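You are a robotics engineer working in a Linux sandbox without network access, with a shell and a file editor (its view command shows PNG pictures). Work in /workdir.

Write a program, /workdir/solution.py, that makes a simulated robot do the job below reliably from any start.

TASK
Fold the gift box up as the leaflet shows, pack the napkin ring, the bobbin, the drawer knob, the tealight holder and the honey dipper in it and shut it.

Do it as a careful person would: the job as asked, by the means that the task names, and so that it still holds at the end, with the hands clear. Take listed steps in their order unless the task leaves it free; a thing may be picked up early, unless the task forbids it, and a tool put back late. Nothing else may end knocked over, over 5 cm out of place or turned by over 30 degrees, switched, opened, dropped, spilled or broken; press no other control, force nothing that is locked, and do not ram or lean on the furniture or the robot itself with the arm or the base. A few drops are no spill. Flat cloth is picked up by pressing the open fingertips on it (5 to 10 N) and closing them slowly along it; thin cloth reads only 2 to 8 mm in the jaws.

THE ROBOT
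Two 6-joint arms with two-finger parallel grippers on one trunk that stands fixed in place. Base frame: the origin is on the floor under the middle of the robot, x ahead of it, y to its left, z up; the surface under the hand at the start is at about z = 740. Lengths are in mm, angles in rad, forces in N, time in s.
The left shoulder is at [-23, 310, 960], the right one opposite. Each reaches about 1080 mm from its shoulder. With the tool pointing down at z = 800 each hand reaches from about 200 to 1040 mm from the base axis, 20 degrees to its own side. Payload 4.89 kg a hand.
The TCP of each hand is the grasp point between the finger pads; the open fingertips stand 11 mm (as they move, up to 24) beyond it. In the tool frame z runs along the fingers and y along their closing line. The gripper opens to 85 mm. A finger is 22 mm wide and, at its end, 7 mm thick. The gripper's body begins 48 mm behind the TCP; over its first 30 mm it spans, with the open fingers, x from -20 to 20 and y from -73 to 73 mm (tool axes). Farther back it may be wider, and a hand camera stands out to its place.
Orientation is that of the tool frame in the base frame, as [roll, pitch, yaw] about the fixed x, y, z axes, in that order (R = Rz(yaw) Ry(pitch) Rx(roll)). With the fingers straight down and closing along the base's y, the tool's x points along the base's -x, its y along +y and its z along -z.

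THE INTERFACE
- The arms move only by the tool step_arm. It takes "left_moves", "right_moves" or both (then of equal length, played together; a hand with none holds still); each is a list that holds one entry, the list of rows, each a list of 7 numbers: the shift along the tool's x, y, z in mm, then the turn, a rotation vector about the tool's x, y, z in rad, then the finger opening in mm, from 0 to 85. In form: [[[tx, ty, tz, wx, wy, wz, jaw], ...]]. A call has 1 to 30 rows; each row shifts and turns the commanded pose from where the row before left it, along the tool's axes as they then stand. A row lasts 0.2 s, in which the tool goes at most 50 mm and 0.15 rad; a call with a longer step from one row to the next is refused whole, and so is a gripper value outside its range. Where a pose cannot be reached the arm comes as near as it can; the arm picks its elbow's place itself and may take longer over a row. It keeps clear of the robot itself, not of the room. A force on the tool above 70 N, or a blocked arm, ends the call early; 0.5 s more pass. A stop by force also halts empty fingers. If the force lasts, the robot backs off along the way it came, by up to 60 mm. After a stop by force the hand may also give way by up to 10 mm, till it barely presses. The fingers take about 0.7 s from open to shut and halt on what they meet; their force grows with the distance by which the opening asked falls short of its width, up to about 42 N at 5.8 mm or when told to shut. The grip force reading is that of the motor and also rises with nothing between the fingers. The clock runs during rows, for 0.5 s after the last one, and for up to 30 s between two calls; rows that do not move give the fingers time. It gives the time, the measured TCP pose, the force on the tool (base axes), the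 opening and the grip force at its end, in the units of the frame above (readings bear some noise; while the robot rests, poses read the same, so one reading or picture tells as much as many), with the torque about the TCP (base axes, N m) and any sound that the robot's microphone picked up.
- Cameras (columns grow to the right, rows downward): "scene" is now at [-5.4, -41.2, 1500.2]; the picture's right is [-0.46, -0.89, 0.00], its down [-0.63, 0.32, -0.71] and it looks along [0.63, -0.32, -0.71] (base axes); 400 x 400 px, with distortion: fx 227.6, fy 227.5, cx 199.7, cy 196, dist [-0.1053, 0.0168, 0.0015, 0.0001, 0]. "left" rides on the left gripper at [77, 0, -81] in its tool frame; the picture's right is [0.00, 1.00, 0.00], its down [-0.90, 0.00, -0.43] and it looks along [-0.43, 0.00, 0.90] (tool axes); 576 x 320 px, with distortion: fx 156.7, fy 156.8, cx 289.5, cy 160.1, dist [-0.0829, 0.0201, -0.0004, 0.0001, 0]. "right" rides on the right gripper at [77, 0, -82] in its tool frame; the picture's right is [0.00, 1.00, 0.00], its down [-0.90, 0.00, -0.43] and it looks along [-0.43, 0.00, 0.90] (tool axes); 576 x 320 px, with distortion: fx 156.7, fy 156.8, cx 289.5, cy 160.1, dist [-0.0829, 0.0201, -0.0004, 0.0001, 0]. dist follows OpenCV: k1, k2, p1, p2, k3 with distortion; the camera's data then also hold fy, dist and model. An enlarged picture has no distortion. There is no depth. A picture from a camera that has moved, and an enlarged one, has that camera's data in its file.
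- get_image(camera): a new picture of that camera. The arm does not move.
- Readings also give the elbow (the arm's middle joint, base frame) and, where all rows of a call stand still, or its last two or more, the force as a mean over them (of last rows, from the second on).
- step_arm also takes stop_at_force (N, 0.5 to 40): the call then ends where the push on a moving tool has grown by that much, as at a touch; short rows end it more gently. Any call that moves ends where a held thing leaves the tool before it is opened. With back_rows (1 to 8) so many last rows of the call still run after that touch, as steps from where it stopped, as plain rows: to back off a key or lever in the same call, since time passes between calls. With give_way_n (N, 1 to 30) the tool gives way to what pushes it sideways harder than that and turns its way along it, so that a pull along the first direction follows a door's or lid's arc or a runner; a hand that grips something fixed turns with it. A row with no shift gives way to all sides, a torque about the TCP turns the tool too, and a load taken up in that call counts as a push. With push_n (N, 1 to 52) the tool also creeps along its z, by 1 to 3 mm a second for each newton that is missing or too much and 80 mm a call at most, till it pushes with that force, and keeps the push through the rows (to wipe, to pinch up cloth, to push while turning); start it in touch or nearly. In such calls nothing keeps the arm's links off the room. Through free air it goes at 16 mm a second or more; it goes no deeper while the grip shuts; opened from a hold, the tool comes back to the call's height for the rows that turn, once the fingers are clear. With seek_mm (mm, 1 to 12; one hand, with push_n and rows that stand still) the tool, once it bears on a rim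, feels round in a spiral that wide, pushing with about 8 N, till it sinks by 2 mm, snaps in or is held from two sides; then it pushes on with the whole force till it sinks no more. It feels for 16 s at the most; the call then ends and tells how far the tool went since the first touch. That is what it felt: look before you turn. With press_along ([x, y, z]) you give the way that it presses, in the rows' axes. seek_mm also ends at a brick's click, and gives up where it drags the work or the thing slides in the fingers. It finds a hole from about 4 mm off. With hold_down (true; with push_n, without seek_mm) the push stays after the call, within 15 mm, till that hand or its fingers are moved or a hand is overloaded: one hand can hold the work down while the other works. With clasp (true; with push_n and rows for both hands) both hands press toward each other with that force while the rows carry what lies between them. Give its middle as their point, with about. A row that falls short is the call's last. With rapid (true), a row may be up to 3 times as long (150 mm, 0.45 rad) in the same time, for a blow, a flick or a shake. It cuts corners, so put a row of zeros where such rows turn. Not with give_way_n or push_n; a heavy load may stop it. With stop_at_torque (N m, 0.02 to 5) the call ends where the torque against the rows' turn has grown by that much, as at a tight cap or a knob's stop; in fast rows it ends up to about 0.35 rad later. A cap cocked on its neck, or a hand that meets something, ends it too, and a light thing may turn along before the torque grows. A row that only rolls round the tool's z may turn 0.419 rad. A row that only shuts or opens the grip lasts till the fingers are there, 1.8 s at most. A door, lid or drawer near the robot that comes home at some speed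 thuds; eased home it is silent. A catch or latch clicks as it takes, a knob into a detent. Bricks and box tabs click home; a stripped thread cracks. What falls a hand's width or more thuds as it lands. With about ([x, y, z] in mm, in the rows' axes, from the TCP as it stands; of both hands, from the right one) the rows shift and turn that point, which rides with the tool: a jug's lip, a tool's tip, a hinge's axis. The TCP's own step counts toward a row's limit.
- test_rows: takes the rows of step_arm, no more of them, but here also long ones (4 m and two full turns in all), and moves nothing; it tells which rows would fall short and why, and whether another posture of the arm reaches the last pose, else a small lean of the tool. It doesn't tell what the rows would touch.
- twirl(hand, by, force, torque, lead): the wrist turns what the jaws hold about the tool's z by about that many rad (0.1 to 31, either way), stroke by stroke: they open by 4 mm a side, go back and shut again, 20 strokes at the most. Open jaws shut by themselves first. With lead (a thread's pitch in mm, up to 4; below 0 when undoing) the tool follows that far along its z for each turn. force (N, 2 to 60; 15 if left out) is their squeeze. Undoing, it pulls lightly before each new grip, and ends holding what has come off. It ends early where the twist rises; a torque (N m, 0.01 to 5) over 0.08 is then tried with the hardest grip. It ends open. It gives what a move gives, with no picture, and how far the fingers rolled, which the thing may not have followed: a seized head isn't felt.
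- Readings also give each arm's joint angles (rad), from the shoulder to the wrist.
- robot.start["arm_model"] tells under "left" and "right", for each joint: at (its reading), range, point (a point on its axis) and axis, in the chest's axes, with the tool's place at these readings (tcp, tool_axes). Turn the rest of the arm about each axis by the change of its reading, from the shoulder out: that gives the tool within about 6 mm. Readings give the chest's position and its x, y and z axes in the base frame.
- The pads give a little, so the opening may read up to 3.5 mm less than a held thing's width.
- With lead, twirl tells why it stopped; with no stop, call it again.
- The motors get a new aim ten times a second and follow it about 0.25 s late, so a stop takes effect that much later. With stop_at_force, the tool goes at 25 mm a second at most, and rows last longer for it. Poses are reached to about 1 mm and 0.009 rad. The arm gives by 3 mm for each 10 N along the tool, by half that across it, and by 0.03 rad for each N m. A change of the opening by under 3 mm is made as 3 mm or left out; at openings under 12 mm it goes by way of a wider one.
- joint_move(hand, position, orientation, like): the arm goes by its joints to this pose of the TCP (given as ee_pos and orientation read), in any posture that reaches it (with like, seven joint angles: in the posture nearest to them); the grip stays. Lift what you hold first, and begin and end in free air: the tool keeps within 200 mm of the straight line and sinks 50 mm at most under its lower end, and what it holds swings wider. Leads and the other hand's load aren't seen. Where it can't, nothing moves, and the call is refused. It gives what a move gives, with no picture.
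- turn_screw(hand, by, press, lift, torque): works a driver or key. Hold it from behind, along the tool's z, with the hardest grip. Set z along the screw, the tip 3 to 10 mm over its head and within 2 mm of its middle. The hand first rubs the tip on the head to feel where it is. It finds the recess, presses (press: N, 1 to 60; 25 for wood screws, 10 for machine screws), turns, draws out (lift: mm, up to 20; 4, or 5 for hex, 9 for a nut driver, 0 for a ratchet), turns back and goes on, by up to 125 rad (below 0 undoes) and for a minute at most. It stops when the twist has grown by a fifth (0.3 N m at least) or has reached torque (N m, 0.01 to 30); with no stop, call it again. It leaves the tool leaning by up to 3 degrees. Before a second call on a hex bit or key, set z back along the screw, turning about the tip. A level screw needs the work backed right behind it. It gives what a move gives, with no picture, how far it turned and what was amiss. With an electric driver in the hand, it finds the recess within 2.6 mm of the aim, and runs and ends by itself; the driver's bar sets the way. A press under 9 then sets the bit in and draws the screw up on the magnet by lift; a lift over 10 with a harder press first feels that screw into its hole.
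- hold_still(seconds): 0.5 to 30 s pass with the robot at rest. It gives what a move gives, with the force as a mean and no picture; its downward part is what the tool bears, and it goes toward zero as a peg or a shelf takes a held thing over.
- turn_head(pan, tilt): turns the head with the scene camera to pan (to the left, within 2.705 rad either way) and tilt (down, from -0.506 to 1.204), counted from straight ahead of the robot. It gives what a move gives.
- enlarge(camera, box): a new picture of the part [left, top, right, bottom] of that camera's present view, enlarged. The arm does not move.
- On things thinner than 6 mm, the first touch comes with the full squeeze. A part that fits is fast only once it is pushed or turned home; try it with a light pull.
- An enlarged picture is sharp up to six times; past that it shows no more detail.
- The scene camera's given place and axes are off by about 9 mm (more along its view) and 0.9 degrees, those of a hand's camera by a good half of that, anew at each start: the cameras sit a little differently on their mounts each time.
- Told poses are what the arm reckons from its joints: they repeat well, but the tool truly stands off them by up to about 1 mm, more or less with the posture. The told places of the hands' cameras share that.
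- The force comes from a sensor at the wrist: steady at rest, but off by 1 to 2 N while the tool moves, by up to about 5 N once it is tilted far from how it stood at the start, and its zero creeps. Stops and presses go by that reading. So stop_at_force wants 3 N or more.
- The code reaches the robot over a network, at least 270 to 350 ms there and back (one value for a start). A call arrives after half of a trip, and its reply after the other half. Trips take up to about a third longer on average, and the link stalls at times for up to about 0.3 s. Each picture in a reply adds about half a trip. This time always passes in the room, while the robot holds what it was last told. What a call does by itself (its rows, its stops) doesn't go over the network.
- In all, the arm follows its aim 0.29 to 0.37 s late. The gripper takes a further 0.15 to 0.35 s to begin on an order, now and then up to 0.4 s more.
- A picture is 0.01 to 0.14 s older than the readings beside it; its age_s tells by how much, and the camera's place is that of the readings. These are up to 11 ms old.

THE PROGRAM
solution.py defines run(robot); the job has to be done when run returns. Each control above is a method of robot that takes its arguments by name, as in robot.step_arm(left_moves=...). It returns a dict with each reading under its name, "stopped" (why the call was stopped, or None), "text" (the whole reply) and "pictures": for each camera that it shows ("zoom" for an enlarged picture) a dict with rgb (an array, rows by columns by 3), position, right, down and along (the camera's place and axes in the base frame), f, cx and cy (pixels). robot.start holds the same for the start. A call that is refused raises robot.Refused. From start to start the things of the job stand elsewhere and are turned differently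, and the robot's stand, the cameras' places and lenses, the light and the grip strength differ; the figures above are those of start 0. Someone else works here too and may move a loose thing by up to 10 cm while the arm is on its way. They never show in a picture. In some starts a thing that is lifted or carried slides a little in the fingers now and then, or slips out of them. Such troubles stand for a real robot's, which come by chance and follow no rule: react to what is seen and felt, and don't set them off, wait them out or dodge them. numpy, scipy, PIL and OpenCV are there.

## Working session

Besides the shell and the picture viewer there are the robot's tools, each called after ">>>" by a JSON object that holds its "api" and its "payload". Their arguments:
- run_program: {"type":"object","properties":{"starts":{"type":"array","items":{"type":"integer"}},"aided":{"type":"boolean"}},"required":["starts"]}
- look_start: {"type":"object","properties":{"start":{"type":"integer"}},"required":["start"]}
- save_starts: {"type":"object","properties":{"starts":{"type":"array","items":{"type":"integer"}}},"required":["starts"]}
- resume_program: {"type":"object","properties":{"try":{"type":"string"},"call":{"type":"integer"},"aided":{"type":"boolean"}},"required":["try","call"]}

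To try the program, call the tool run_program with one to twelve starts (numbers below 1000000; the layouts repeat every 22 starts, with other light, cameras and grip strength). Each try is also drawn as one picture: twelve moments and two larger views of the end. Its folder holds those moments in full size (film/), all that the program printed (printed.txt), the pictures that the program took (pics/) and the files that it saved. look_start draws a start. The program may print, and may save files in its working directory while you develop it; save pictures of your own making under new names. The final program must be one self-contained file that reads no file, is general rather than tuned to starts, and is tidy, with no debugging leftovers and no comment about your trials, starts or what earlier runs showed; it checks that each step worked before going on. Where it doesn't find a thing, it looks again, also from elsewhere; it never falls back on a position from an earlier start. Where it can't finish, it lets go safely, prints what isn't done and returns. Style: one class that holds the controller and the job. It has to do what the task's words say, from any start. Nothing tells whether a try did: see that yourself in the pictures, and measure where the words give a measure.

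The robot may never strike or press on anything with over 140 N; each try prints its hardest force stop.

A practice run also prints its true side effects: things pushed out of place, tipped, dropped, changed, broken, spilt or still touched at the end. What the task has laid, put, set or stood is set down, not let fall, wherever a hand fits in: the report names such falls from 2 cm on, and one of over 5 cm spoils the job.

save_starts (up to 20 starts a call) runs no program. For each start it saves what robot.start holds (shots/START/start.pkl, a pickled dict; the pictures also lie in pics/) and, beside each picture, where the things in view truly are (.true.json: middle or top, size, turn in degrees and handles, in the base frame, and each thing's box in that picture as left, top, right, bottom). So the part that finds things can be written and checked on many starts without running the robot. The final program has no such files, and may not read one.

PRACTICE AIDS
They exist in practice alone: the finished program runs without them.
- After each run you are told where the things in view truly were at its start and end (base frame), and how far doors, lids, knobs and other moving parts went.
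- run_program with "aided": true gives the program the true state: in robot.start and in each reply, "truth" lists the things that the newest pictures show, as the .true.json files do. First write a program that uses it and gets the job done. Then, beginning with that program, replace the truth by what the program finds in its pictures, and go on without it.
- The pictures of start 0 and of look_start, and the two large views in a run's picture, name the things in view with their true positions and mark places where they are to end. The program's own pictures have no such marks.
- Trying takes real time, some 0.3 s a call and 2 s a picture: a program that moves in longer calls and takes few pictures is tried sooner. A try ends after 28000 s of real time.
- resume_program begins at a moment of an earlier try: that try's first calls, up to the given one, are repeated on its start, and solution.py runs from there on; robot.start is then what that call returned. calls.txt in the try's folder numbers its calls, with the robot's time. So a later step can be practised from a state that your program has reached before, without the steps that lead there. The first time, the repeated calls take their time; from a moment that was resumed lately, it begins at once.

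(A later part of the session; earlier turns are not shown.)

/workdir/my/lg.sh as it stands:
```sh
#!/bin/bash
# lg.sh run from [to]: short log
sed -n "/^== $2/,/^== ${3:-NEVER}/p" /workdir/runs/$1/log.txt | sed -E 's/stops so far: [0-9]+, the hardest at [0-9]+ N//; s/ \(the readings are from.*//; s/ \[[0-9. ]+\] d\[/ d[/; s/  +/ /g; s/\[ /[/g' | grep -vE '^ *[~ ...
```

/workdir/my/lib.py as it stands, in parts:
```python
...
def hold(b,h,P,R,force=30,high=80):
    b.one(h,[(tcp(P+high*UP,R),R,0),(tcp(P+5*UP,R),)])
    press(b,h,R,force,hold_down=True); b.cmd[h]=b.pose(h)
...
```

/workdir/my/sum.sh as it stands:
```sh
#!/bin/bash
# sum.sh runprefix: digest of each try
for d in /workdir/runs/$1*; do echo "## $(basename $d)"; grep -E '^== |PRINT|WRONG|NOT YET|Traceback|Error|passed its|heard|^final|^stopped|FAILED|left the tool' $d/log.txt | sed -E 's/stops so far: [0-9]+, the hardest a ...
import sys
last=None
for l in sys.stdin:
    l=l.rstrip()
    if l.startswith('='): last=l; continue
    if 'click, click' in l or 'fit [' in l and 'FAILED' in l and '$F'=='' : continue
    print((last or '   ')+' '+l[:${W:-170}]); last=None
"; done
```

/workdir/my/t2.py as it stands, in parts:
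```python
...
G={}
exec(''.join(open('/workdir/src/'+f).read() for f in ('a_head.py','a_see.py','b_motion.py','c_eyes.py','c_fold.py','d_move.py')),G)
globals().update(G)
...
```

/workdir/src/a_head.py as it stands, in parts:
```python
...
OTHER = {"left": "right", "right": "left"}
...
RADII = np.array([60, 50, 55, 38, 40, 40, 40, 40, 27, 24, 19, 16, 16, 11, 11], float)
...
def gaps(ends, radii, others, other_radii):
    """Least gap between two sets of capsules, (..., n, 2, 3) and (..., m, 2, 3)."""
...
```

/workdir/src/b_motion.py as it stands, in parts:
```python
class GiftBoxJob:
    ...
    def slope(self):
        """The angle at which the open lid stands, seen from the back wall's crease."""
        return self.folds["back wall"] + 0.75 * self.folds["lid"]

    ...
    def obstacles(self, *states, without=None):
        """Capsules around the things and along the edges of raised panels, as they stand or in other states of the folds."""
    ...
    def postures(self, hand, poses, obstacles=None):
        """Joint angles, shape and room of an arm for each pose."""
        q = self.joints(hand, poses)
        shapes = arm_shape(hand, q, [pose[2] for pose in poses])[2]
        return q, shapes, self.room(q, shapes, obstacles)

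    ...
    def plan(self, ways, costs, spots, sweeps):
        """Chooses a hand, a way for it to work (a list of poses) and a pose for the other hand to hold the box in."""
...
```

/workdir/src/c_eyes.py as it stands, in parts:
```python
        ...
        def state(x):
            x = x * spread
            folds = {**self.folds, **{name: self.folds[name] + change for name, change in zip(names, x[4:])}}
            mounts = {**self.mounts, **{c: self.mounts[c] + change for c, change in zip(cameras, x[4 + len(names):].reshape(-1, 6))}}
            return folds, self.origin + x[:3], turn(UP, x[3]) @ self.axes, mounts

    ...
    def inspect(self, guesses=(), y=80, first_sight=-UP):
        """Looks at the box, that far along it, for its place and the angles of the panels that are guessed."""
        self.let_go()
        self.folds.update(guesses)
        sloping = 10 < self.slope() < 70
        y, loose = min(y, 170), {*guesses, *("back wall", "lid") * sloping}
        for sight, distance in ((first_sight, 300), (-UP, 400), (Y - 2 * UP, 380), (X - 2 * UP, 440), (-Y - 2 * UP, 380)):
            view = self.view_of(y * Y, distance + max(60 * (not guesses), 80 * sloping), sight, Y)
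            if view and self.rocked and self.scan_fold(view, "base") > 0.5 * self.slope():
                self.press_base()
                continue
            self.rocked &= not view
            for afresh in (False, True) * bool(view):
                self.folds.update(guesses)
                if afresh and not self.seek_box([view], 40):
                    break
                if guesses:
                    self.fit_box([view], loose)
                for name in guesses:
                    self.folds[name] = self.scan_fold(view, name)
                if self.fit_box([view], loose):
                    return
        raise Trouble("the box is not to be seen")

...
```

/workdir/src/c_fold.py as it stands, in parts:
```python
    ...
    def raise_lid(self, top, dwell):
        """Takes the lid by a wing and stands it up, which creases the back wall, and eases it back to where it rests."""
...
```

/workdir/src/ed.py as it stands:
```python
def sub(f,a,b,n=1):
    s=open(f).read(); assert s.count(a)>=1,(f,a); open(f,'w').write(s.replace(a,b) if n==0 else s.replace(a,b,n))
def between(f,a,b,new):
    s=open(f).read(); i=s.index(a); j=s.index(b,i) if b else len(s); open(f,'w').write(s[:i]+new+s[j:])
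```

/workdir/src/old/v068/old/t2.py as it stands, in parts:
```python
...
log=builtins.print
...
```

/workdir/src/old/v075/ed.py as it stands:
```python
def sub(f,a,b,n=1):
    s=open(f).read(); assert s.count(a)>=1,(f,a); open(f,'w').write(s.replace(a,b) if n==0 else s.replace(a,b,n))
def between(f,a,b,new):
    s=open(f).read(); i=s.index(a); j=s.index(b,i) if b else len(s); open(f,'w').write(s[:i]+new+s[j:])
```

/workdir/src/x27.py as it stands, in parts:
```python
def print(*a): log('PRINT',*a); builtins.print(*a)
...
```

>>> {"api": "run_program", "payload": {"starts": [10,8,4,12,0,3], "aided": true}}

```text
start 10: the program ran to its end; ended at 608 s after 217 calls; force stops 0; side effects: none; picture: runs/077_start10/film.png
truly, at the start (base frame, mm): gift box middle [576.0, 468.0, 742.0], turned 68.0 degrees; napkin ring middle [876.0, 293.0, 751.0], turned 143.0 degrees; gift box inside top [575.0, 468.0, 743.0], turned 68.0 degrees; bobbin middle [999.0, 379.0, 752.0], turned 4.0 degrees; drawer knob middle [972.0, 251.0, 752.0], turned -117.0 degrees; tealight holder middle [923.0, 178.0, 751.0], turned -179.0 degrees; honey dipper middle [822.0, 80.0, 751.0], turned 81.0 degrees; gift box back wall middle [460.0, 515.0, 742.0], turned to -0.1 degrees (shut 90.0, open 0.0); gift box left back ear middle [415.0, 404.0, 742.0], turned to -0.0 degrees (shut 90.0, open 0.0); gift box left side middle [531.0, 356.0, 742.0], turned to -0.0 degrees (shut 90.0, open 0.0); gift box right back ear middle [506.0, 627.0, 742.0], turned to -0.0 degrees (shut 90.0, open 0.0); gift box right side middle [622.0, 579.0, 742.0], turned to -0.0 degrees (shut 90.0, open 0.0); gift box lid middle [348.0, 561.0, 741.0], turned to 0.1 degrees (shut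 90.0, open 0.0); gift box front wall middle [693.0, 420.0, 742.0], turned to -0.0 degrees (shut 90.0, open 0.0); gift box left lid wing middle [303.0, 459.0, 741.0], turned to 0.0 degrees (shut 90.0, open 0.0); gift box left front ear middle [649.0, 308.0, 742.0], turned to -0.0 degrees (shut 90.0, open 0.0)
truly, at the end (base frame, mm): gift box middle [649.0, 307.0, 741.0], turned 49.0 degrees; napkin ring middle [903.0, 93.0, 751.0], turned 143.0 degrees; gift box inside top [647.0, 308.0, 743.0], turned 49.0 degrees; bobbin middle [999.0, 379.0, 752.0], turned 4.0 degrees; drawer knob middle [972.0, 251.0, 752.0], turned -117.0 degrees; tealight holder middle [923.0, 178.0, 751.0], turned -179.0 degrees; honey dipper middle [992.0, 311.0, 751.0], turned -7.0 degrees; gift box left lid wing middle [406.0, 374.0, 820.0], turned to 22.8 degrees (shut 90.0, open 0.0); gift box lid middle [477.0, 457.0, 812.0], turned to 6.4 degrees (shut 90.0, open 0.0); gift box right lid wing middle [542.0, 520.0, 829.0], turned to 97.5 degrees (shut 90.0, open 0.0); gift box lid flap middle [403.0, 522.0, 872.0], turned to 0.1 degrees (shut 90.0, open 0.0); gift box left back ear middle [526.0, 321.0, 766.0], turned to 81.9 degrees (shut 90.0, open 0.0); gift box back wall middle [556.0, 388.0, 752.0], turned to 24.8 degrees (shut 90.0, open 0.0); gift box right back ear middle [619.0, 426.0, 766.0], turned to 83.1 degrees (shut 90.0, open 0.0); gift box left side middle [585.0, 234.0, 766.0], turned to 89.1 degrees (shut 90.0, open 0.0); gift box right side middle [712.0, 379.0, 766.0], turned to 89.5 degrees (shut 90.0, open 0.0)
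truly, parts that move: gift box back wall turns from 90 (shut) to 0 (open) degrees: -0.1 at the start, -0.1 to 30.9 on the way, 24.8 at the end; gift box left back ear turns from 90 (shut) to 0 (open) degrees: -0 at the start, -76.6 to 157.9 on the way, 81.9 at the end; gift box left side turns from 90 (shut) to 0 (open) degrees: -0 at the start, -0 to 160.2 on the way, 89.1 at the end; gift box right back ear turns from 90 (shut) to 0 (open) degrees: -0 at the start, -78.9 to 161 on the way, 83.1 at the end; gift box right side turns from 90 (shut) to 0 (open) degrees: -0 at the start, -0 to 161.1 on the way, 89.5 at the end; gift box lid turns from 90 (shut) to 0 (open) degrees: 0.1 at the start, -2.1 to 26 on the way, 6.4 at the end; gift box front wall turns from 90 (shut) to 0 (open) degrees: -0 at the start, -0 to 90.7 on the way, 89.4 at the end; gift box left lid wing turns from 90 (shut) to 0 (open) degrees: 0 at the start, 0 to 43.7 on the way, 22.8 at the end

start 8: the program ran to its end; ended at 513 s after 186 calls; force stops 0; side effects: none; picture: runs/077_start8/film.png
truly, at the start (base frame, mm): gift box middle [687.0, 411.0, 741.0], turned 38.0 degrees; napkin ring middle [1005.0, 265.0, 751.0], turned -43.0 degrees; gift box inside top [686.0, 412.0, 743.0], turned 38.0 degrees; bobbin middle [922.0, 261.0, 752.0], turned -74.0 degrees; drawer knob middle [920.0, 74.0, 752.0], turned -161.0 degrees; tealight holder middle [815.0, 15.0, 751.0], turned -86.0 degrees; honey dipper middle [1084.0, 185.0, 751.0], turned 48.0 degrees; gift box left back ear middle [515.0, 437.0, 741.0], turned to 0.0 degrees (shut 90.0, open 0.0); gift box left side middle [591.0, 337.0, 741.0], turned to 0.0 degrees (shut 90.0, open 0.0); gift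 box left lid wing middle [447.0, 541.0, 741.0], turned to 0.0 degrees (shut 90.0, open 0.0); gift box back wall middle [610.0, 510.0, 741.0], turned to -0.0 degrees (shut 90.0, open 0.0); gift box left front ear middle [669.0, 236.0, 741.0], turned to -0.0 degrees (shut 90.0, open 0.0); gift box lid middle [537.0, 606.0, 741.0], turned to 0.0 degrees (shut 90.0, open 0.0); gift box front wall middle [764.0, 311.0, 741.0], turned to -0.0 degrees (shut 90.0, open 0.0); gift box right back ear middle [706.0, 583.0, 741.0], turned to 0.0 degrees (shut 90.0, open 0.0); gift box wall top middle [780.0, 289.0, 741.0], turned to 0.0 degrees (shut 90.0, open 0.0)
truly, at the end (base frame, mm): gift box middle [594.0, 279.0, 741.0], turned 46.0 degrees; gift box inside top [593.0, 281.0, 743.0], turned 46.0 degrees; bobbin middle [922.0, 261.0, 752.0], turned -74.0 degrees; tealight holder middle [815.0, 15.0, 751.0], turned -86.0 degrees; gift box lid middle [430.0, 439.0, 810.0], turned to -0.8 degrees (shut 90.0, open 0.0); gift box right lid wing middle [498.0, 499.0, 828.0], turned to 96.8 degrees (shut 90.0, open 0.0); gift box left lid wing middle [354.0, 361.0, 818.0], turned to 21.3 degrees (shut 90.0, open 0.0); gift box back wall middle [506.0, 365.0, 753.0], turned to 28.9 degrees (shut 90.0, open 0.0); gift box left back ear middle [473.0, 300.0, 766.0], turned to 83.7 degrees (shut 90.0, open 0.0); gift box right back ear middle [571.0, 400.0, 766.0], turned to 84.3 degrees (shut 90.0, open 0.0); gift box lid flap middle [357.0, 511.0, 865.0], turned to 0.0 degrees (shut 90.0, open 0.0); gift box left side middle [526.0, 210.0, 766.0], turned to 89.5 degrees (shut 90.0, open 0.0); gift box right side middle [662.0, 348.0, 766.0], turned to 89.9 degrees (shut 90.0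, open 0.0); gift box wall top middle [664.0, 210.0, 790.0], turned to 87.2 degrees (shut 90.0, open 0.0); gift box inner wall middle [662.0, 213.0, 766.0], turned to 91.9 degrees (shut 90.0, open 0.0); gift box left front ear middle [617.0, 162.0, 766.0], turned to 89.6 degrees (shut 90.0, open 0.0)
truly, parts that move: gift box left back ear turns from 90 (shut) to 0 (open) degrees: 0 at the start, -73.8 to 161.5 on the way, 83.7 at the end; gift box left side turns from 90 (shut) to 0 (open) degrees: 0 at the start, 0 to 159.3 on the way, 89.5 at the end; gift box left lid wing turns from 90 (shut) to 0 (open) degrees: 0 at the start, 0 to 40.8 on the way, 21.3 at the end; gift box back wall turns from 90 (shut) to 0 (open) degrees: -0 at the start, -0 to 33.4 on the way, 28.9 at the end; gift box left front ear turns from 90 (shut) to 0 (open) degrees: -0 at the start, -73.8 to 144.7 on the way, 89.6 at the end; gift box lid turns from 90 (shut) to 0 (open) degrees: 0 at the start, -1.6 to 9.2 on the way, -0.8 at the end; gift box front wall turns from 90 (shut) to 0 (open) degrees: -0 at the start, -0 to 90.5 on the way, 89.4 at the end; gift box right back ear turns from 90 (shut) to 0 (open) degrees: 0 at the start, -78.8 to 158.2 on the way, 84.3 at the end

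start 4: the program ran to its end; ended at 510 s after 189 calls; force stops 0; side effects: none; picture: runs/077_start4/film.png
truly, at the start (base frame, mm): gift box middle [618.0, -180.0, 741.0], turned 22.0 degrees; napkin ring middle [668.0, -522.0, 751.0], turned -101.0 degrees; gift box inside top [617.0, -178.0, 743.0], turned 22.0 degrees; bobbin middle [820.0, -599.0, 752.0], turned 119.0 degrees; drawer knob middle [853.0, -504.0, 752.0], turned -8.0 degrees; tealight holder middle [693.0, -419.0, 751.0], turned -27.0 degrees; honey dipper middle [586.0, -500.0, 751.0], turned 117.0 degrees; gift box left back ear middle [459.0, -108.0, 741.0], turned to 0.0 degrees (shut 90.0, open 0.0); gift box left lid wing middle [421.0, 10.0, 741.0], turned to 0.0 degrees (shut 90.0, open 0.0); gift box back wall middle [571.0, -63.0, 741.0], turned to -0.0 degrees (shut 90.0, open 0.0); gift box lid middle [526.0, 49.0, 741.0], turned to 0.0 degrees (shut 90.0, open 0.0); gift box left side middle [506.0, -225.0, 741.0], turned to 0.0 degrees (shut 90.0, open 0.0); gift box right back ear middle [683.0, -18.0, 741.0], turned to 0.0 degrees (shut 90.0, open 0.0); gift box right lid wing middle [627.0, 93.0, 741.0], turned to 0.0 degrees (shut 90.0, open 0.0); gift box lid flap middle [482.0, 156.0, 741.0], turned to 0.0 degrees (shut 90.0, open 0.0); gift box right side middle [729.0, -135.0, 741.0], turned to 0.0 degrees (shut 90.0, open 0.0)
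truly, at the end (base frame, mm): gift box middle [571.0, -149.0, 741.0], turned 3.0 degrees; napkin ring middle [668.0, -522.0, 751.0], turned -101.0 degrees; gift box inside top [571.0, -147.0, 743.0], turned 3.0 degrees; bobbin middle [820.0, -599.0, 752.0], turned 119.0 degrees; tealight holder middle [693.0, -419.0, 751.0], turned -27.0 degrees; honey dipper middle [586.0, -500.0, 751.0], turned 117.0 degrees; gift box left lid wing middle [449.0, 71.0, 821.0], turned to 23.1 degrees (shut 90.0, open 0.0); gift box lid middle [558.0, 78.0, 813.0], turned to -0.7 degrees (shut 90.0, open 0.0); gift box left back ear middle [496.0, -52.0, 766.0], turned to 84.4 degrees (shut 90.0, open 0.0); gift box right lid wing middle [648.0, 77.0, 831.0], turned to 97.2 degrees (shut 90.0, open 0.0); gift box back wall middle [564.0, -27.0, 754.0], turned to 30.0 degrees (shut 90.0, open 0.0); gift box lid flap middle [552.0, 179.0, 870.0], turned to 0.5 degrees (shut 90.0, open 0.0); gift box right back ear middle [635.0, -44.0, 766.0], turned to 84.3 degrees (shut 90.0, open 0.0); gift box left side middle [475.0, -155.0, 766.0], turned to 89.8 degrees (shut 90.0, open 0.0); gift box right side middle [668.0, -143.0, 766.0], turned to 89.7 degrees (shut 90.0, open 0.0); gift box wall top middle [577.0, -247.0, 789.0], turned to 94.8 degrees (shut 90.0, open 0.0)
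truly, parts that move: gift box left back ear turns from 90 (shut) to 0 (open) degrees: 0 at the start, -74.4 to 162.5 on the way, 84.4 at the end; gift box left lid wing turns from 90 (shut) to 0 (open) degrees: 0 at the start, 0 to 43.7 on the way, 23.1 at the end; gift box back wall turns from 90 (shut) to 0 (open) degrees: -0 at the start, -0 to 34.3 on the way, 30 at the end; gift box lid turns from 90 (shut) to 0 (open) degrees: 0 at the start, -2 to 0.1 on the way, -0.7 at the end; gift box left side turns from 90 (shut) to 0 (open) degrees: 0 at the start, 0 to 159.5 on the way, 89.8 at the end; gift box right back ear turns from 90 (shut) to 0 (open) degrees: 0 at the start, -77.5 to 160.9 on the way, 84.3 at the end; gift box right lid wing turns from 90 (shut) to 0 (open) degrees: 0 at the start, 0 to 172 on the way, 97.2 at the end; gift box lid flap turns from 90 (shut) to 0 (open) degrees: 0 at the start, 0 to 0.5 on the way, 0.5 at the end

start 12: the program ran to its end; ended at 562 s after 207 calls; force stops 0; side effects: none; picture: runs/077_start12/film.png
truly, at the start (base frame, mm): gift box middle [692.0, 354.0, 741.0], turned 82.0 degrees; napkin ring middle [913.0, 176.0, 751.0], turned -137.0 degrees; gift box inside top [691.0, 354.0, 743.0], turned 82.0 degrees; bobbin middle [1064.0, 129.0, 752.0], turned 169.0 degrees; drawer knob middle [1000.0, 214.0, 752.0], turned -65.0 degrees; tealight holder middle [770.0, 136.0, 751.0], turned -68.0 degrees; honey dipper middle [847.0, 30.0, 751.0], turned 84.0 degrees; gift box back wall middle [568.0, 371.0, 741.0], turned to -0.0 degrees (shut 90.0, open 0.0); gift box lid middle [448.0, 388.0, 741.0], turned to 0.0 degrees (shut 90.0, open 0.0); gift box left back ear middle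 [552.0, 252.0, 741.0], turned to 0.0 degrees (shut 90.0, open 0.0); gift box left lid wing middle [430.0, 279.0, 741.0], turned to 0.0 degrees (shut 90.0, open 0.0); gift box right back ear middle [585.0, 491.0, 741.0], turned to 0.0 degrees (shut 90.0, open 0.0); gift box right lid wing middle [460.0, 498.0, 741.0], turned to 0.0 degrees (shut 90.0, open 0.0); gift box lid flap middle [334.0, 404.0, 741.0], turned to 0.0 degrees (shut 90.0, open 0.0); gift box left side middle [676.0, 235.0, 741.0], turned to 0.0 degrees (shut 90.0, open 0.0); gift box right side middle [709.0, 474.0, 741.0], turned to 0.0 degrees (shut 90.0, open 0.0)
truly, at the end (base frame, mm): gift box middle [613.0, 260.0, 741.0], turned 47.0 degrees; napkin ring middle [913.0, 176.0, 751.0], turned -137.0 degrees; gift box inside top [611.0, 261.0, 743.0], turned 47.0 degrees; bobbin middle [1064.0, 129.0, 752.0], turned 169.0 degrees; drawer knob middle [1000.0, 214.0, 752.0], turned -65.0 degrees; honey dipper middle [847.0, 30.0, 751.0], turned 84.0 degrees; gift box lid middle [446.0, 418.0, 809.0], turned to -0.9 degrees (shut 90.0, open 0.0); gift box right lid wing middle [512.0, 479.0, 827.0], turned to 97.2 degrees (shut 90.0, open 0.0); gift box left lid wing middle [371.0, 338.0, 817.0], turned to 22.3 degrees (shut 90.0, open 0.0); gift box back wall middle [523.0, 345.0, 753.0], turned to 28.3 degrees (shut 90.0, open 0.0); gift box left back ear middle [492.0, 279.0, 765.0], turned to 84.7 degrees (shut 90.0, open 0.0); gift box right back ear middle [587.0, 381.0, 766.0], turned to 83.1 degrees (shut 90.0, open 0.0); gift box lid flap middle [371.0, 489.0, 862.0], turned to 0.0 degrees (shut 90.0, open 0.0); gift box left side middle [546.0, 190.0, 766.0], turned to 90.1 degrees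 (shut 90.0, open 0.0); gift box right side middle [679.0, 330.0, 766.0], turned to 89.3 degrees (shut 90.0, open 0.0); gift box wall top middle [684.0, 192.0, 789.0], turned to 91.2 degrees (shut 90.0, open 0.0)
truly, parts that move: gift box back wall turns from 90 (shut) to 0 (open) degrees: -0 at the start, -0 to 33.3 on the way, 28.3 at the end; gift box lid turns from 90 (shut) to 0 (open) degrees: 0 at the start, -2.6 to 0.1 on the way, -0.9 at the end; gift box left back ear turns from 90 (shut) to 0 (open) degrees: 0 at the start, -76.1 to 158.3 on the way, 84.7 at the end; gift box left lid wing turns from 90 (shut) to 0 (open) degrees: 0 at the start, 0 to 43.3 on the way, 22.3 at the end; gift box right back ear turns from 90 (shut) to 0 (open) degrees: 0 at the start, -78.9 to 160.6 on the way, 83.1 at the end; gift box right lid wing turns from 90 (shut) to 0 (open) degrees: 0 at the start, 0 to 172 on the way, 97.2 at the end; gift box lid flap turns from 90 (shut) to 0 (open) degrees: 0 at the start, 0 to 0 on the way, 0 at the end; gift box left side turns from 90 (shut) to 0 (open) degrees: 0 at the start, 0 to 160 on the way, 90.1 at the end

start 0: the program ran to its end; ended at 508 s after 198 calls; force stops 0; side effects: none; picture: runs/077_start0/film.png
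truly, at the start (base frame, mm): gift box middle [631.0, -224.0, 742.0], turned 11.0 degrees; napkin ring middle [700.0, -628.0, 751.0], turned -143.0 degrees; gift box inside top [631.0, -222.0, 743.0], turned 11.0 degrees; bobbin middle [533.0, -509.0, 752.0], turned -94.0 degrees; drawer knob middle [722.0, -516.0, 752.0], turned 5.0 degrees; tealight holder middle [903.0, -484.0, 751.0], turned 19.0 degrees; honey dipper middle [893.0, -601.0, 751.0], turned 82.0 degrees; gift box left lid wing middle [474.0, 0.0, 741.0], turned to 0.0 degrees (shut 90.0, open 0.0); gift box left back ear middle [489.0, -124.0, 742.0], turned to -0.0 degrees (shut 90.0, open 0.0); gift box lid middle [584.0, 18.0, 741.0], turned to 0.1 degrees (shut 90.0, open 0.0); gift box back wall middle [607.0, -100.0, 742.0], turned to -0.1 degrees (shut 90.0, open 0.0); gift box left side middle [512.0, -247.0, 742.0], turned to -0.0 degrees (shut 90.0, open 0.0); gift box lid flap middle [561.0, 132.0, 741.0], turned to -0.0 degrees (shut 90.0, open 0.0); gift box left front ear middle [537.0, -372.0, 742.0], turned to -0.0 degrees (shut 90.0, open 0.0); gift box inner wall middle [666.0, -400.0, 742.0], turned to 0.0 degrees (shut 90.0, open 0.0); gift box right lid wing middle [692.0, 43.0, 741.0], turned to 0.0 degrees (shut 90.0, open 0.0)
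truly, at the end (base frame, mm): gift box middle [575.0, -143.0, 741.0], turned 4.0 degrees; napkin ring middle [700.0, -628.0, 751.0], turned -143.0 degrees; gift box inside top [575.0, -141.0, 743.0], turned 4.0 degrees; bobbin middle [533.0, -509.0, 752.0], turned -94.0 degrees; drawer knob middle [722.0, -516.0, 752.0], turned 5.0 degrees; honey dipper middle [893.0, -601.0, 751.0], turned 82.0 degrees; gift box left lid wing middle [450.0, 76.0, 819.0], turned to 22.7 degrees (shut 90.0, open 0.0); gift box lid middle [559.0, 84.0, 811.0], turned to -0.8 degrees (shut 90.0, open 0.0); gift box left back ear middle [498.0, -47.0, 766.0], turned to 83.1 degrees (shut 90.0, open 0.0); gift box right lid wing middle [649.0, 85.0, 829.0], turned to 96.8 degrees (shut 90.0, open 0.0); gift box back wall middle [567.0, -21.0, 753.0], turned to 29.4 degrees (shut 90.0, open 0.0); gift box lid flap middle [552.0, 186.0, 867.0], turned to 0.5 degrees (shut 90.0, open 0.0); gift box right back ear middle [638.0, -38.0, 765.0], turned to 84.6 degrees (shut 90.0, open 0.0); gift box left side middle [479.0, -150.0, 766.0], turned to 89.1 degrees (shut 90.0, open 0.0); gift box right side middle [671.0, -136.0, 766.0], turned to 90.0 degrees (shut 90.0, open 0.0); gift box wall top middle [582.0, -241.0, 790.0], turned to 88.9 degrees (shut 90.0, open 0.0)
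truly, parts that move: gift box left lid wing turns from 90 (shut) to 0 (open) degrees: 0 at the start, 0 to 43.3 on the way, 22.7 at the end; gift box left back ear turns from 90 (shut) to 0 (open) degrees: -0 at the start, -75.9 to 156.9 on the way, 83.1 at the end; gift box lid turns from 90 (shut) to 0 (open) degrees: 0.1 at the start, -1.8 to 0.1 on the way, -0.8 at the end; gift box back wall turns from 90 (shut) to 0 (open) degrees: -0.1 at the start, -0.1 to 34.3 on the way, 29.4 at the end; gift box left side turns from 90 (shut) to 0 (open) degrees: -0 at the start, -0 to 160 on the way, 89.1 at the end; gift box lid flap turns from 90 (shut) to 0 (open) degrees: -0 at the start, -0 to 0.5 on the way, 0.5 at the end; gift box left front ear turns from 90 (shut) to 0 (open) degrees: -0 at the start, -76 to 143.9 on the way, 89.6 at the end; gift box inner wall turns from 90 (shut) to 0 (open) degrees: 0 at the start, 0 to 119.2 on the way, 90.2 at the end

start 3: the program ran to its end; ended at 561 s after 207 calls; force stops 0; side effects: none; picture: runs/077_start3/film.png
truly, at the start (base frame, mm): gift box middle [753.0, 306.0, 741.0], turned 39.0 degrees; napkin ring middle [921.0, 231.0, 754.0], turned 8.0 degrees; gift box inside top [752.0, 308.0, 743.0], turned 39.0 degrees; bobbin middle [955.0, 328.0, 752.0], turned 171.0 degrees; drawer knob middle [951.0, 115.0, 752.0], turned -108.0 degrees; tealight holder middle [1038.0, 282.0, 751.0], turned 34.0 degrees; honey dipper middle [774.0, 54.0, 751.0], turned 35.0 degrees; gift box lid middle [599.0, 499.0, 741.0], turned to 0.0 degrees (shut 90.0, open 0.0); gift box back wall middle [674.0, 405.0, 741.0], turned to -0.0 degrees (shut 90.0, open 0.0); gift box right lid wing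 middle [683.0, 571.0, 741.0], turned to 0.0 degrees (shut 90.0, open 0.0); gift box left lid wing middle [510.0, 432.0, 741.0], turned to 0.0 degrees (shut 90.0, open 0.0); gift box right back ear middle [768.0, 479.0, 741.0], turned to 0.0 degrees (shut 90.0, open 0.0); gift box left back ear middle [580.0, 329.0, 741.0], turned to 0.0 degrees (shut 90.0, open 0.0); gift box lid flap middle [526.0, 589.0, 741.0], turned to 0.0 degrees (shut 90.0, open 0.0); gift box right side middle [847.0, 382.0, 741.0], turned to 0.0 degrees (shut 90.0, open 0.0); gift box left side middle [658.0, 231.0, 741.0], turned to 0.0 degrees (shut 90.0, open 0.0)
truly, at the end (base frame, mm): gift box middle [613.0, 255.0, 741.0], turned 44.0 degrees; napkin ring middle [886.0, 74.0, 751.0], turned 8.0 degrees; gift box inside top [612.0, 257.0, 743.0], turned 44.0 degrees; bobbin middle [955.0, 328.0, 752.0], turned 171.0 degrees; drawer knob middle [951.0, 115.0, 752.0], turned -108.0 degrees; tealight holder middle [1038.0, 282.0, 751.0], turned 34.0 degrees; honey dipper middle [820.0, -4.0, 751.0], turned 122.0 degrees; gift box left lid wing middle [378.0, 342.0, 823.0], turned to 22.6 degrees (shut 90.0, open 0.0); gift box lid middle [456.0, 419.0, 815.0], turned to 4.1 degrees (shut 90.0, open 0.0); gift box right lid wing middle [526.0, 476.0, 832.0], turned to 96.8 degrees (shut 90.0, open 0.0); gift box lid flap middle [388.0, 490.0, 876.0], turned to 0.1 degrees (shut 90.0, open 0.0); gift box left back ear middle [493.0, 280.0, 766.0], turned to 83.9 degrees (shut 90.0, open 0.0); gift box back wall middle [528.0, 344.0, 753.0], turned to 27.7 degrees (shut 90.0, open 0.0); gift box right back ear middle [593.0, 377.0, 766.0], turned to 82.3 degrees (shut 90.0, open 0.0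); gift box left side middle [543.0, 188.0, 766.0], turned to 89.8 degrees (shut 90.0, open 0.0); gift box right side middle [683.0, 322.0, 766.0], turned to 88.9 degrees (shut 90.0, open 0.0)
truly, parts that move: gift box lid turns from 90 (shut) to 0 (open) degrees: 0 at the start, -2.4 to 13.8 on the way, 4.1 at the end; gift box back wall turns from 90 (shut) to 0 (open) degrees: -0 at the start, -0 to 87.7 on the way, 27.7 at the end; gift box right lid wing turns from 90 (shut) to 0 (open) degrees: 0 at the start, 0 to 172 on the way, 96.8 at the end; gift box left lid wing turns from 90 (shut) to 0 (open) degrees: 0 at the start, 0 to 43.4 on the way, 22.6 at the end; gift box right back ear turns from 90 (shut) to 0 (open) degrees: 0 at the start, -78.8 to 154.5 on the way, 82.3 at the end; gift box left back ear turns from 90 (shut) to 0 (open) degrees: 0 at the start, -72.5 to 162.9 on the way, 83.9 at the end; gift box lid flap turns from 90 (shut) to 0 (open) degrees: 0 at the start, 0 to 0.1 on the way, 0.1 at the end; gift box right side turns from 90 (shut) to 0 (open) degrees: 0 at the start, 0 to 160.9 on the way, 88.9 at the end
```

```bash
cd /workdir; for s in 10 8; do W=200 my/lg.sh 077_start$s "back wall" | cut -c1-200; done;  my/sum.sh 077 | cut -c1-150; grep -l leant runs/077*/log.txt
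```

```text
== back wall #186 t=518 cpu=23
plan left 23 spot [-40. -45.] az 260 tilt 25 room 14 cpu 1.7
 fit [189, 190] ok [(212, 216), (203, 205)] d[0.6 -1.8] 0.5 | LBE 89(82)
held #192 535.2 L [-158.3 225.3 66.3] F [1 -1 0] j80 hold24 d[-1.6 -1.4] 0.2 tab [7.4 0.7]
option ('left lid wing', -1, 225, 0, 28) #192 535.2 L [-158.3 225.3 66.3] F [1 -1 0] j80 hold24 d[-1.6 -1.4] 0.2 tab [7.4 0.7]
pinched #193 539.2 L [-114.3 224. 23.7] F [5 -4 -2] j3 hold26 d[-0.9 -1.6] 0.4 lid=-2 LW=44 tab [7.4 0.7]
 ! 543.1 the left forearm leant on something, up to 14 N
up! #195 543.1 L [-114.5 65. 128. ] F [3 6 20] j4 hold26 d[0.5 -25.5] 8.4 LBE=89 lid=26 tab [7.4 0.7]
 ! 547.7 the left forearm leant on something, up to 15 N
 ! 552.6 the left forearm leant on something, up to 15 N
off #197 552.6 L [-152.3 173.7 145.3] F [1 1 -1] j80 hold25 d[-0.5 -7.9] 2.2 LBE=83 lid=10 LW=23 tab [7.4 0.7]
 fit [200] ok [(449, 455)] d[-1.6 -0.7] 0.2 BW 31(31)+-1.7 lid 9(10)+-2.1 LW 23(23)+-3.4 | LBE 89(83)
 fit [200] ok [(448, 452)] d[-1.7 -0.7] 0.2 BW 31(31)+-1.7 lid 9(10)+-2.1 LW 23(23)+-3.5 | LBE 89(83)
== right lid wing #200 t=560 cpu=26
plan left 1 spot [-50. 225.] az 200 tilt 45 room 24 cpu 0.9
 fit [202, 203] ok [(171, 174), (191, 204)] d[-0.6 -1. ] 0.2 | LBE 89(83)
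held #206 579.1 L [150.3 250.1 201.4] F [1 0 0] j0 hold34 d[-1.6 13.6] 0.2 tilt30 BW=25 lid=4 tab [7.4 0.7]
floor -0.9 #208 584.4 L [151.1 249.5 25.6] F [-1 0 1] j0 hold45 d[-1.6 13.6] 0.2 tilt30 tab [7.4 0.7]
push #210 588.1 L [139.1 250.3 27.4] F [31 0 0] j0 hold46 d[-1.6 13.6] 0.2 tilt30 RW=2 tab [7.4 0.7]
t45 #211 590.3 L [129. 250.4 53.2] F [22 2 12] j0 hold45 d[-1.6 13.6] 0.2 tilt30 RW=43
rest #212 592.2 L [144.7 249.9 25.9] F [-1 0 0] j0 hold46 d[-1.6 13.6] 0.2 tilt30 RW=19 tab [7.4 0.7]
top #213 598.0 L [65.1 249.7 32.9] F [9 0 13] j0 hold45 d[-1.6 13.6] 0.2 tilt30 RW=172
back #215 603.8 L [116.7 250.7 113.8] F [-1 0 0] j0 hold46 d[-1.6 13.6] 0.2 tilt30 RW=98
Traceback (most recent call last):
 File "solution.py", line 1847, in run
 s.run(); s.mark('end'); s.call('get_image',camera='scene'); s.shown={}; s.S('final')
 File "solution.py", line 1749, in run
 while steps and self.achieve(*steps[0][1:]):
 File "solution.py", line 1732, in achieve
 if step():
 File "solution.py", line 1840, in g
 def g(): s.mark(label); return f()
 File "solution.py", line 1688, in fold
 self.fold_panel(name, top, dwell)
 File "solution.py", line 1168, in fold_panel
 self.inspect({name: 0.53 * top, **{ear: -42 for ear in PANELS if PANELS[ear][0] == name}}, crease_of(name)[0][1])
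 File "solution.py", line 1820, in inspect
 super().inspect(guesses,*a)
 File "solution.py", line 997, in inspect
 y, loose = min(y, 170), {*guesses, *("back wall", "lid") * sloping}
TypeError: can't multiply sequence by non-int of type 'numpy.bool'
== back wall #156 t=430 cpu=22
plan left 21 spot [0. -15.] az 280 tilt 35 room 17 cpu 1.8
 fit [159, 160] ok [(216, 218), (216, 228)] d[0. 0.6] 0.1 | LBE 92(84)
held #162 447.7 L [-157.7 214.1 66.2] F [1 -2 1] j80 hold24 d[1.7 1. ] -0.0 tab [7.5 1. ]
option ('left lid wing', -1, 225, -10, 28) #162 447.7 L [-157.7 214.1 66.2] F [1 -2 1] j80 hold24 d[1.7 1. ] -0.0 tab [7.5 1. ]
pinched #163 451.8 L [-114.5 224. 23.3] F [7 -3 -1] j7 hold26 d[2.5 0. ] 0.2 LW=37 tab [7.5 1. ]
 ! 455.6 left hand out of reach, approached as far as the arm can: row 14 (row 14: the arm would meet the other arm; short by 5.0 mm and 0.035 rad)
up! #165 455.6 L [-115.7 68. 123.3] F [-3 -1 4] j5 hold25 d[4. -24.] 7.6 LBE=90 LW=41 lid=9 tab [7.5 1. ]
off #167 463.8 L [-156.1 163.8 139.5] F [0 -2 1] j80 hold25 d[2.5 -2.9] 1.0 LBE=85 LW=21 tab [7.5 1. ]
 fit [170] ok [(424, 433)] d[1.2 1.8] -0.0 lid -0(-1)+-2.4 BW 33(33)+-1.9 LW 20(21)+-4.2 | LBE 92(85)
 fit [170] ok [(391, 399)] d[1.2 1.6] -0.0 lid -3(-1)+-2.6 BW 35(33)+-2.1 LW 6(21)+-4.1 | LBE 92(85)
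 WRONG {'left lid wing': (6, 21.3)}
== right lid wing #170 t=470 cpu=24
plan left 1 spot [-20. 185.] az 260 tilt 35 room 24 cpu 1.2
 fit [172, 173] ok [(187, 191), (124, 220)] d[0.8 0.3] -0.2 | LBE 92(85) LW 6(21)
held #175 486.3 L [150.5 250.3 190. ] F [0 0 0] j0 hold32 d[1.4 18.6] -0.1 tilt27 BW=27 lid=0 tab [7.5 1. ]
floor -3.5 #177 491.6 L [151.1 251.4 23. ] F [0 0 1] j0 hold47 d[1.4 18.7] -0.1 tilt28 tab [7.5 1. ]
push #179 494.7 L [142.6 249.9 24.6] F [29 1 1] j0 hold48 d[1.4 18.7] -0.1 tilt28 RW=2 tab [7.5 1. ]
t45 #180 496.9 L [132.9 250. 50.3] F [24 1 12] j0 hold47 d[1.4 18.7] -0.1 tilt28 RW=43
rest #181 498.8 L [148.5 249.6 26. ] F [0 0 1] j0 hold48 d[1.4 18.7] -0.1 tilt28 RW=18 tab [7.5 1. ]
top #182 504.6 L [66.9 248.8 30.8] F [7 -1 9] j0 hold47 d[1.4 18.7] -0.1 tilt28 RW=172
back #184 509.3 L [120.6 249.6 114.2] F [0 0 0] j0 hold47 d[1.6 18.7] -0.0 tilt28 RW=97
Traceback (most recent call last):
 File "solution.py", line 1847, in run
 s.run(); s.mark('end'); s.call('get_image',camera='scene'); s.shown={}; s.S('final')
 File "solution.py", line 1749, in run
 while steps and self.achieve(*steps[0][1:]):
 File "solution.py", line 1732, in achieve
 if step():
 File "solution.py", line 1840, in g
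 def g(): s.mark(label); return f()
 File "solution.py", line 1688, in fold
 self.fold_panel(name, top, dwell)
 File "solution.py", line 1168, in fold_panel
 self.inspect({name: 0.53 * top, **{ear: -42 for ear in PANELS if PANELS[ear][0] == name}}, crease_of(name)[0][1])
 File "solution.py", line 1820, in inspect
 super().inspect(guesses,*a)
 File "solution.py", line 997, in inspect
 y, loose = min(y, 170), {*guesses, *("back wall", "lid") * sloping}
TypeError: can't multiply sequence by non-int of type 'numpy.bool'
## 077_start0
=right front ear#90  WRONG {'right front ear': (91, 73.1)}
=right lid wing#178 Traceback (most recent call last):
    TypeError: can't multiply sequence by non-int of type 'numpy.bool'
## 077_start10
=front wall#152  ! 480.5 stopped in row 14 (left hand): the held thing left the tool
=right lid wing#200 Traceback (most recent call last):
    TypeError: can't multiply sequence by non-int of type 'numpy.bool'
## 077_start12
=right lid wing#191 Traceback (most recent call last):
    TypeError: can't multiply sequence by non-int of type 'numpy.bool'
## 077_start3
=front wall#143  ! 440.8 stopped in row 14 (right hand): the held thing left the tool
=right lid wing#190 Traceback (most recent call last):
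    TypeError: can't multiply sequence by non-int of type 'numpy.bool'
## 077_start4
=right front ear#85  WRONG {'right front ear': (90, 75.3)}
=right lid wing#173 Traceback (most recent call last):
    TypeError: can't multiply sequence by non-int of type 'numpy.bool'
## 077_start8
=back wall#156  WRONG {'left lid wing': (6, 21.3)}
=right lid wing#170 Traceback (most recent call last):
    TypeError: can't multiply sequence by non-int of type 'numpy.bool'
runs/077_start10/log.txt
```

```bash
cd /workdir/src; python3 - <<'EOF'
from ed import *
sub('c_eyes.py','sloping = 10 < self.slope() < 70','sloping = bool(10 < self.slope() < 70)')
EOF
cd ../my; cat > t18.py <<'EOF'
exec(open('/workdir/my/t2.py').read().split("if __name__")[0])
for run,n in (('077_start10',186),('077_start8',156),('077_start3',None),('077_start12',None),('077_start0',None),('075_start1',214)):
    import re
    n=n or int(re.search(r'== back wall  #(\d+)',open('/workdir/runs/%s/log.txt'%run).read())[1])
    s=state(run,n); s.whim=0; s.dice=np.random.default_rng(0); s.rocked=False
    class Done(Exception): pass
    def su(way,options,spots,force,sweeps=(),cost=None):
        ways=[way(o) for o in options]; h,i,hold=s.plan(ways,[cost(o) for o in options],spots,sweeps); print(run,h,options[i],hold[0],s.note)
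        q,sh,_=s.postures(OTHER[h],[hold]); qw,w,_=s.postures(h,ways[i])
        for k,a in enumerate(np.linspace(0,102,6)):
            if k<4: continue
            G_=np.array([[gaps(w[k+1:k+2,a_:a_+1],RADII[a_:a_+1],sh[:,b:b+1],RADII[b:b+1])[0] for b in range(15)] for a_ in range(15)])
            o=s.obstacles({'back wall':a-12*min(1,a/35),'lid':12*min(1,a/35)})
            print(' ',round(a),'arm gaps by work capsule',G_.min(1).round()[:11],'with',G_.argmin(1)[:11],'| lid',[round(float(gaps(w[k+1:k+2,c:c+1],RADII[c:c+1],*o)[0])) for c in range(1,8)])
            print('     self',[round(float(gaps(w[k+1:k+2,c:c+1],RADII[c:c+1],w[k+1:k+2,3:4],RADII[3:4])[0])) for c in range(6,11)],'forearm',(w[k+1,3]).round().tolist(),'q',np.round(qw[k+1],2).tolist())
        raise Done
    s.set_up=su
    try: s.raise_lid(102,3)
    except Done: pass
EOF
python3 t18.py; ls /workdir/runs/077_start10/film /workdir/runs/077_start10/pics | tail -30
```

```text
077_start10 left ('left lid wing', -1, 225, 0, 28) [-40.  -45.1  29.2] 14.314083208771791
  82 arm gaps by work capsule [380. 291. 296. 148. 137.  50.  57.  80.  95. 116.  75.] with [ 1  2  2  5  5  5  5  5 10  5  9] | lid [363, 371, 72, 56, 164, 90, 44]
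     self [50, 50, 112, 35, 92] forearm [[219.0, 346.0, 1347.0], [454.0, 247.0, 1049.0]] q [0.4, 0.43, 2.01, 1.93, 2.45, 2.31]
  102 arm gaps by work capsule [386. 221. 212.  28.  20.  32.  27.  43.  72.  57.  35.] with [ 1  2  2  5  5  5  5  5 10  5  9] | lid [366, 330, 67, 50, 162, 90, 44]
     self [47, 47, 108, 32, 88] forearm [[295.0, 301.0, 1293.0], [552.0, 179.0, 1023.0]] q [0.44, 0.67, 1.66, 1.35, 2.51, 2.49]
077_start8 left ('left lid wing', -1, 225, -10, 28) [  0.8 -19.6  28.8] 16.599933046784557
  82 arm gaps by work capsule [388. 294. 300. 137.  74.  74.  91. 134. 134. 144. 105.] with [ 2  2  2  5  2  2  2  5 10  5  9] | lid [323, 336, 87, 77, 176, 100, 50]
     self [47, 47, 108, 31, 88] forearm [[218.0, 319.0, 1341.0], [433.0, 193.0, 1038.0]] q [0.53, 0.46, 2.0, 1.63, 2.51, 2.61]
  102 arm gaps by work capsule [393. 210. 202.  34.  23.  65.  87. 100. 120. 102.  70.] with [ 2  2  2  5  5  3  3 10 10  5 10] | lid [326, 286, 76, 82, 164, 100, 51]
     self [46, 46, 106, 29, 84] forearm [[292.0, 267.0, 1282.0], [520.0, 124.0, 996.0]] q [0.56, 0.71, 1.67, 1.1, 2.52, 2.76]
077_start3 left ('left lid wing', -1, 225, 0, 28) [-39.2 -19.6  28.8] 24.0
  82 arm gaps by work capsule [410. 302. 299. 159. 120.  96.  99.  81. 106. 100.  50.] with [ 1  2  2  5  2  5  5  8 10  8  8] | lid [346, 364, 76, 57, 163, 90, 44]
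     self [52, 52, 114, 39, 96] forearm [[201.0, 331.0, 1351.0], [427.0, 203.0, 1057.0]] q [0.52, 0.4, 2.02, 1.85, 2.42, 2.4]
  102 arm gaps by work capsule [415. 217. 205.  38.  36.  78.  68.  62.  84.  73.  38.] with [ 1  2  2  5  5  5  5  8 10  8  8] | lid [353, 320, 66, 54, 161, 90, 44]
     self [50, 50, 112, 35, 92] forearm [[276.0, 277.0, 1297.0], [518.0, 127.0, 1028.0]] q [0.56, 0.65, 1.67, 1.31, 2.46, 2.54]
077_start12 left ('left lid wing', -1, 225, 0, 28) [ -0.8 -19.6  28.8] 23.963301696228342
  82 arm gaps by work capsule [407. 301. 299. 162. 120.  86.  88.  97. 121. 127.  87.] with [ 1  2  2  5  2  5  5  5 10  5  8] | lid [345, 363, 76, 56, 163, 91, 44]
     self [52, 53, 115, 39, 96] forearm [[203.0, 332.0, 1350.0], [429.0, 207.0, 1056.0]] q [0.51, 0.41, 2.02, 1.85, 2.42, 2.4]
  102 arm gaps by work capsule [412. 217. 205.  41.  39.  59.  46.  53. 104.  62.  55.] with [ 1  2  2  5  5  5  5  5 10  5 10] | lid [353, 320, 67, 55, 161, 90, 45]
     self [50, 50, 112, 35, 93] forearm [[278.0, 279.0, 1296.0], [521.0, 132.0, 1027.0]] q [0.55, 0.66, 1.67, 1.31, 2.46, 2.54]
077_start0 left ('left lid wing', -1, 225, 30, 0) [  0.1 -15.   29.2] 19.832876974377584
  82 arm gaps by work capsule [484. 333. 312. 196. 120. 110.  93.  89. 116. 108.  58.] with [0 2 2 8 1 1 1 8 8 8 8] | lid [446, 403, 66, 52, 167, 88, 43]
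     self [48, 48, 104, 32, 75] forearm [[196.0, 207.0, 1302.0], [356.0, -27.0, 1031.0]] q [0.97, 0.64, 1.7, 2.12, 2.5, 1.96]
  102 arm gaps by work capsule [494. 269. 247. 121.  75.  71. 109.  72. 117.  84.  48.] with [0 1 1 5 1 1 8 8 8 8 8] | lid [414, 370, 53, 37, 162, 88, 43]
     self [40, 40, 97, 20, 70] forearm [[217.0, 141.0, 1240.0], [381.0, -136.0, 1017.0]] q [1.04, 0.85, 1.33, 1.44, 2.63, 2.21]
075_start1 left ('left lid wing', -1, 225, -10, 28) [ -2.  -47.3  30. ] 10.412773768834832
  82 arm gaps by work capsule [375. 298. 309. 156. 138.  54.  61.  85. 109. 105.  56.] with [1 2 2 5 2 5 5 5 8 8 8] | lid [375, 357, 71, 56, 178, 100, 50]
     self [41, 41, 101, 22, 78] forearm [[257.0, 337.0, 1327.0], [489.0, 248.0, 1024.0]] q [0.37, 0.53, 1.93, 1.8, 2.61, 2.41]
  102 arm gaps by work capsule [381. 231. 224.  37.  27.  34.  29.  44. 103.  60.  41.] with [ 1  2  2  5  5  5  5  5 10  5  8] | lid [359, 310, 69, 61, 159, 100, 50]
     self [39, 39, 98, 20, 76] forearm [[328.0, 296.0, 1266.0], [586.0, 184.0, 992.0]] q [0.41, 0.77, 1.57, 1.12, 2.65, 2.68]
167_zoom.json
167_zoom.png
168_zoom.json
168_zoom.png
177_zoom.json
177_zoom.png
180_zoom.json
180_zoom.png
181_zoom.json
181_zoom.png
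190_zoom.json
190_zoom.png
195_zoom.json
195_zoom.png
196_zoom.json
196_zoom.png
228_zoom.json
228_zoom.png
231_zoom.json
231_zoom.png
232_zoom.json
232_zoom.png
238_scene.json
238_scene.png
243_zoom.json
243_zoom.png
245_zoom.json
245_zoom.png
246_zoom.json
246_zoom.png
```

```bash
cd /workdir; python3 -c "
import cv2,glob,numpy as np
ims=[]
for s in (10,8,3):
    f=sorted(glob.glob('runs/077_start%d/pics/*_scene.png'%s)); print(f)
    ims.append(cv2.resize(cv2.imread(f[-1]),None,fx=1.6,fy=1.6,interpolation=cv2.INTER_CUBIC))
cv2.imwrite('my/a.png',np.hstack(ims))"; for s in 4 12 0 3; do W=200 my/lg.sh 077_start$s "back wall" "right lid wing" | grep -E '^(plan|option|pinched|up|off| !| fit.*BW)'; done
```

```text
['runs/077_start10/pics/000_scene.png', 'runs/077_start10/pics/238_scene.png']
['runs/077_start8/pics/000_scene.png', 'runs/077_start8/pics/204_scene.png']
['runs/077_start3/pics/000_scene.png', 'runs/077_start3/pics/226_scene.png']
plan left 7 spot [0. -15.] az 340 tilt 35 room 24 cpu 2.1
option ('left lid wing', 1, 225, 30, 28) #164 442.4 L [-152.2 259.7 59.9] F [-3 -1 -1] j80 hold25 d[-1.9 -0. ] -0.1 tab [7.5 0.1]
pinched #165 446.4 L [-112.9 226. 22.7] F [4 -11 -3] j3 hold24 d[-1.5 2.1] -0.3 LW=44 lid=-2 tab [7.5 0.1]
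up! #167 450.3 L [-113.8 66.7 125.5] F [-2 4 4] j3 hold24 d[-3.8 -20.5] 10.7 LBE=90 tab [7.5 0.1]
off #169 458.8 L [-136.9 203.1 153.2] F [-1 -1 -1] j80 hold24 d[-2.5 -2.4] 1.7 LW=23 RBE=85 tab [7.5 0.1]
 fit [173] ok [(447, 457)] d[-1.5 0.2] -0.0 LW 22(23)+-4.1 lid -0(-1)+-2.0 BW 34(34)+-1.7 | LBE 92(85) WT 90(95) IW 90(84)
 fit [173] ok [(456, 466)] d[-1.5 0. ] -0.0 LW 21(23)+-4.0 lid -1(-1)+-2.0 BW 35(34)+-1.7 | LBE 92(85) WT 90(95) IW 90(84)
plan left 23 spot [0. -15.] az 260 tilt 35 room 24 cpu 1.9
option ('left lid wing', -1, 225, 0, 28) #183 495.7 L [-157.7 225.3 66.9] F [1 0 -1] j80 hold25 d[-0.8 1. ] 0.0 tab [7.5 0.5]
pinched #184 499.6 L [-114.9 223.5 25.7] F [7 -4 -3] j3 hold25 d[-0. 0.6] 0.3 lid=-3 LW=43 tab [7.5 0.5]
up! #186 503.4 L [-116.2 62.9 127.4] F [-1 -3 11] j3 hold26 d[-1.6 -21.4] 11.5 LBE=90 tab [7.5 0.5]
off #188 511.8 L [-154. 173.4 148.8] F [1 0 -1] j81 hold25 d[0.3 -3.9] 2.5 LBE=86 LW=22 tab [7.5 0.5]
 fit [191] ok [(430, 434)] d[-0.7 1.5] 0.1 BW 32(33)+-1.9 lid -0(-1)+-2.4 LW 22(22)+-3.8 | LBE 93(86)
 fit [191] ok [(418, 425)] d[-0.6 1.3] 0.1 BW 33(33)+-1.9 lid -1(-1)+-2.3 LW 27(22)+-3.6 | LBE 93(86)
plan left 26 spot [0. -15.] az 340 tilt 25 room 20 cpu 1.8
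option ('left lid wing', -1, 225, 30, 0) #169 435.2 L [-151.6 258.8 61.5] F [3 -4 -1] j80 hold28 d[1. -0.] -0.1 tab [7.4 0.5]
pinched #170 439.2 L [-112.2 225.4 24. ] F [11 -14 -2] j4 hold25 d[2. 1.8] -0.2 LW=43 lid=-2 tab [7.4 0.5]
up! #172 442.9 L [-115.7 63.4 122.2] F [5 3 -15] j3 hold26 d[0.5 -21.3] 10.7 tilt1 LBE=90 IW=90 WT=89 tab [7.5 0.8]
off #174 451.3 L [-152. 174.8 148.1] F [3 -1 -2] j80 hold24 d[3. -1.5] 1.3 LW=23 LBE=84 tab [7.5 0.8]
 fit [178] ok [(448, 459)] d[0.6 0.3] -0.1 LW 21(23)+-3.9 lid 1(-1)+-2.1 BW 33(34)+-1.7 | LBE 89(84)
 fit [178] ok [(444, 456)] d[0.6 0.2] -0.1 LW 22(23)+-3.5 lid -0(-1)+-2.0 BW 33(34)+-1.7 | LBE 89(84)
plan left 23 spot [-40. -15.] az 280 tilt 35 room 24 cpu 1.3
option ('left lid wing', -1, 225, 0, 28) #182 491.1 L [-157.2 225.4 68.3] F [-1 -2 0] j80 hold25 d[1.5 -0.3] -0.2 tab [7.4 0.9]
pinched #183 495.0 L [-114.2 223.8 24.9] F [3 -5 -1] j7 hold26 d[2.1 -0.7] -0.1 lid=-2 LW=37 tab [7.4 0.9]
up! #185 498.8 L [-114.9 62.4 123.8] F [-5 0 2] j4 hold24 d[2.8 -0.8] -0.3 lid=14 BW=88 LW=43 LBE=89 WT=86 IW=94 tab [7.4 1.2]
off #187 508.2 L [-151.9 171.7 147.7] F [-1 -2 0] j80 hold24 d[3.1 0.1] -0.8 BW=34 LW=23 LBE=85 tab [7.4 1.2]
 fit [190] ok [(448, 457)] d[0.9 0.4] -0.4 lid 6(5)+-2.3 LW 21(23)+-3.5 BW 33(34)+-1.9 | LBE 91(85) RS 93(89) LS 85(90) WT 90(86)
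 fit [190] ok [(427, 434)] d[1. 0.4] -0.4 lid 6(5)+-2.4 LW 25(23)+-3.6 BW 33(34)+-1.9 | LBE 91(85) RS 93(89) LS 85(90) WT 90(86)
```

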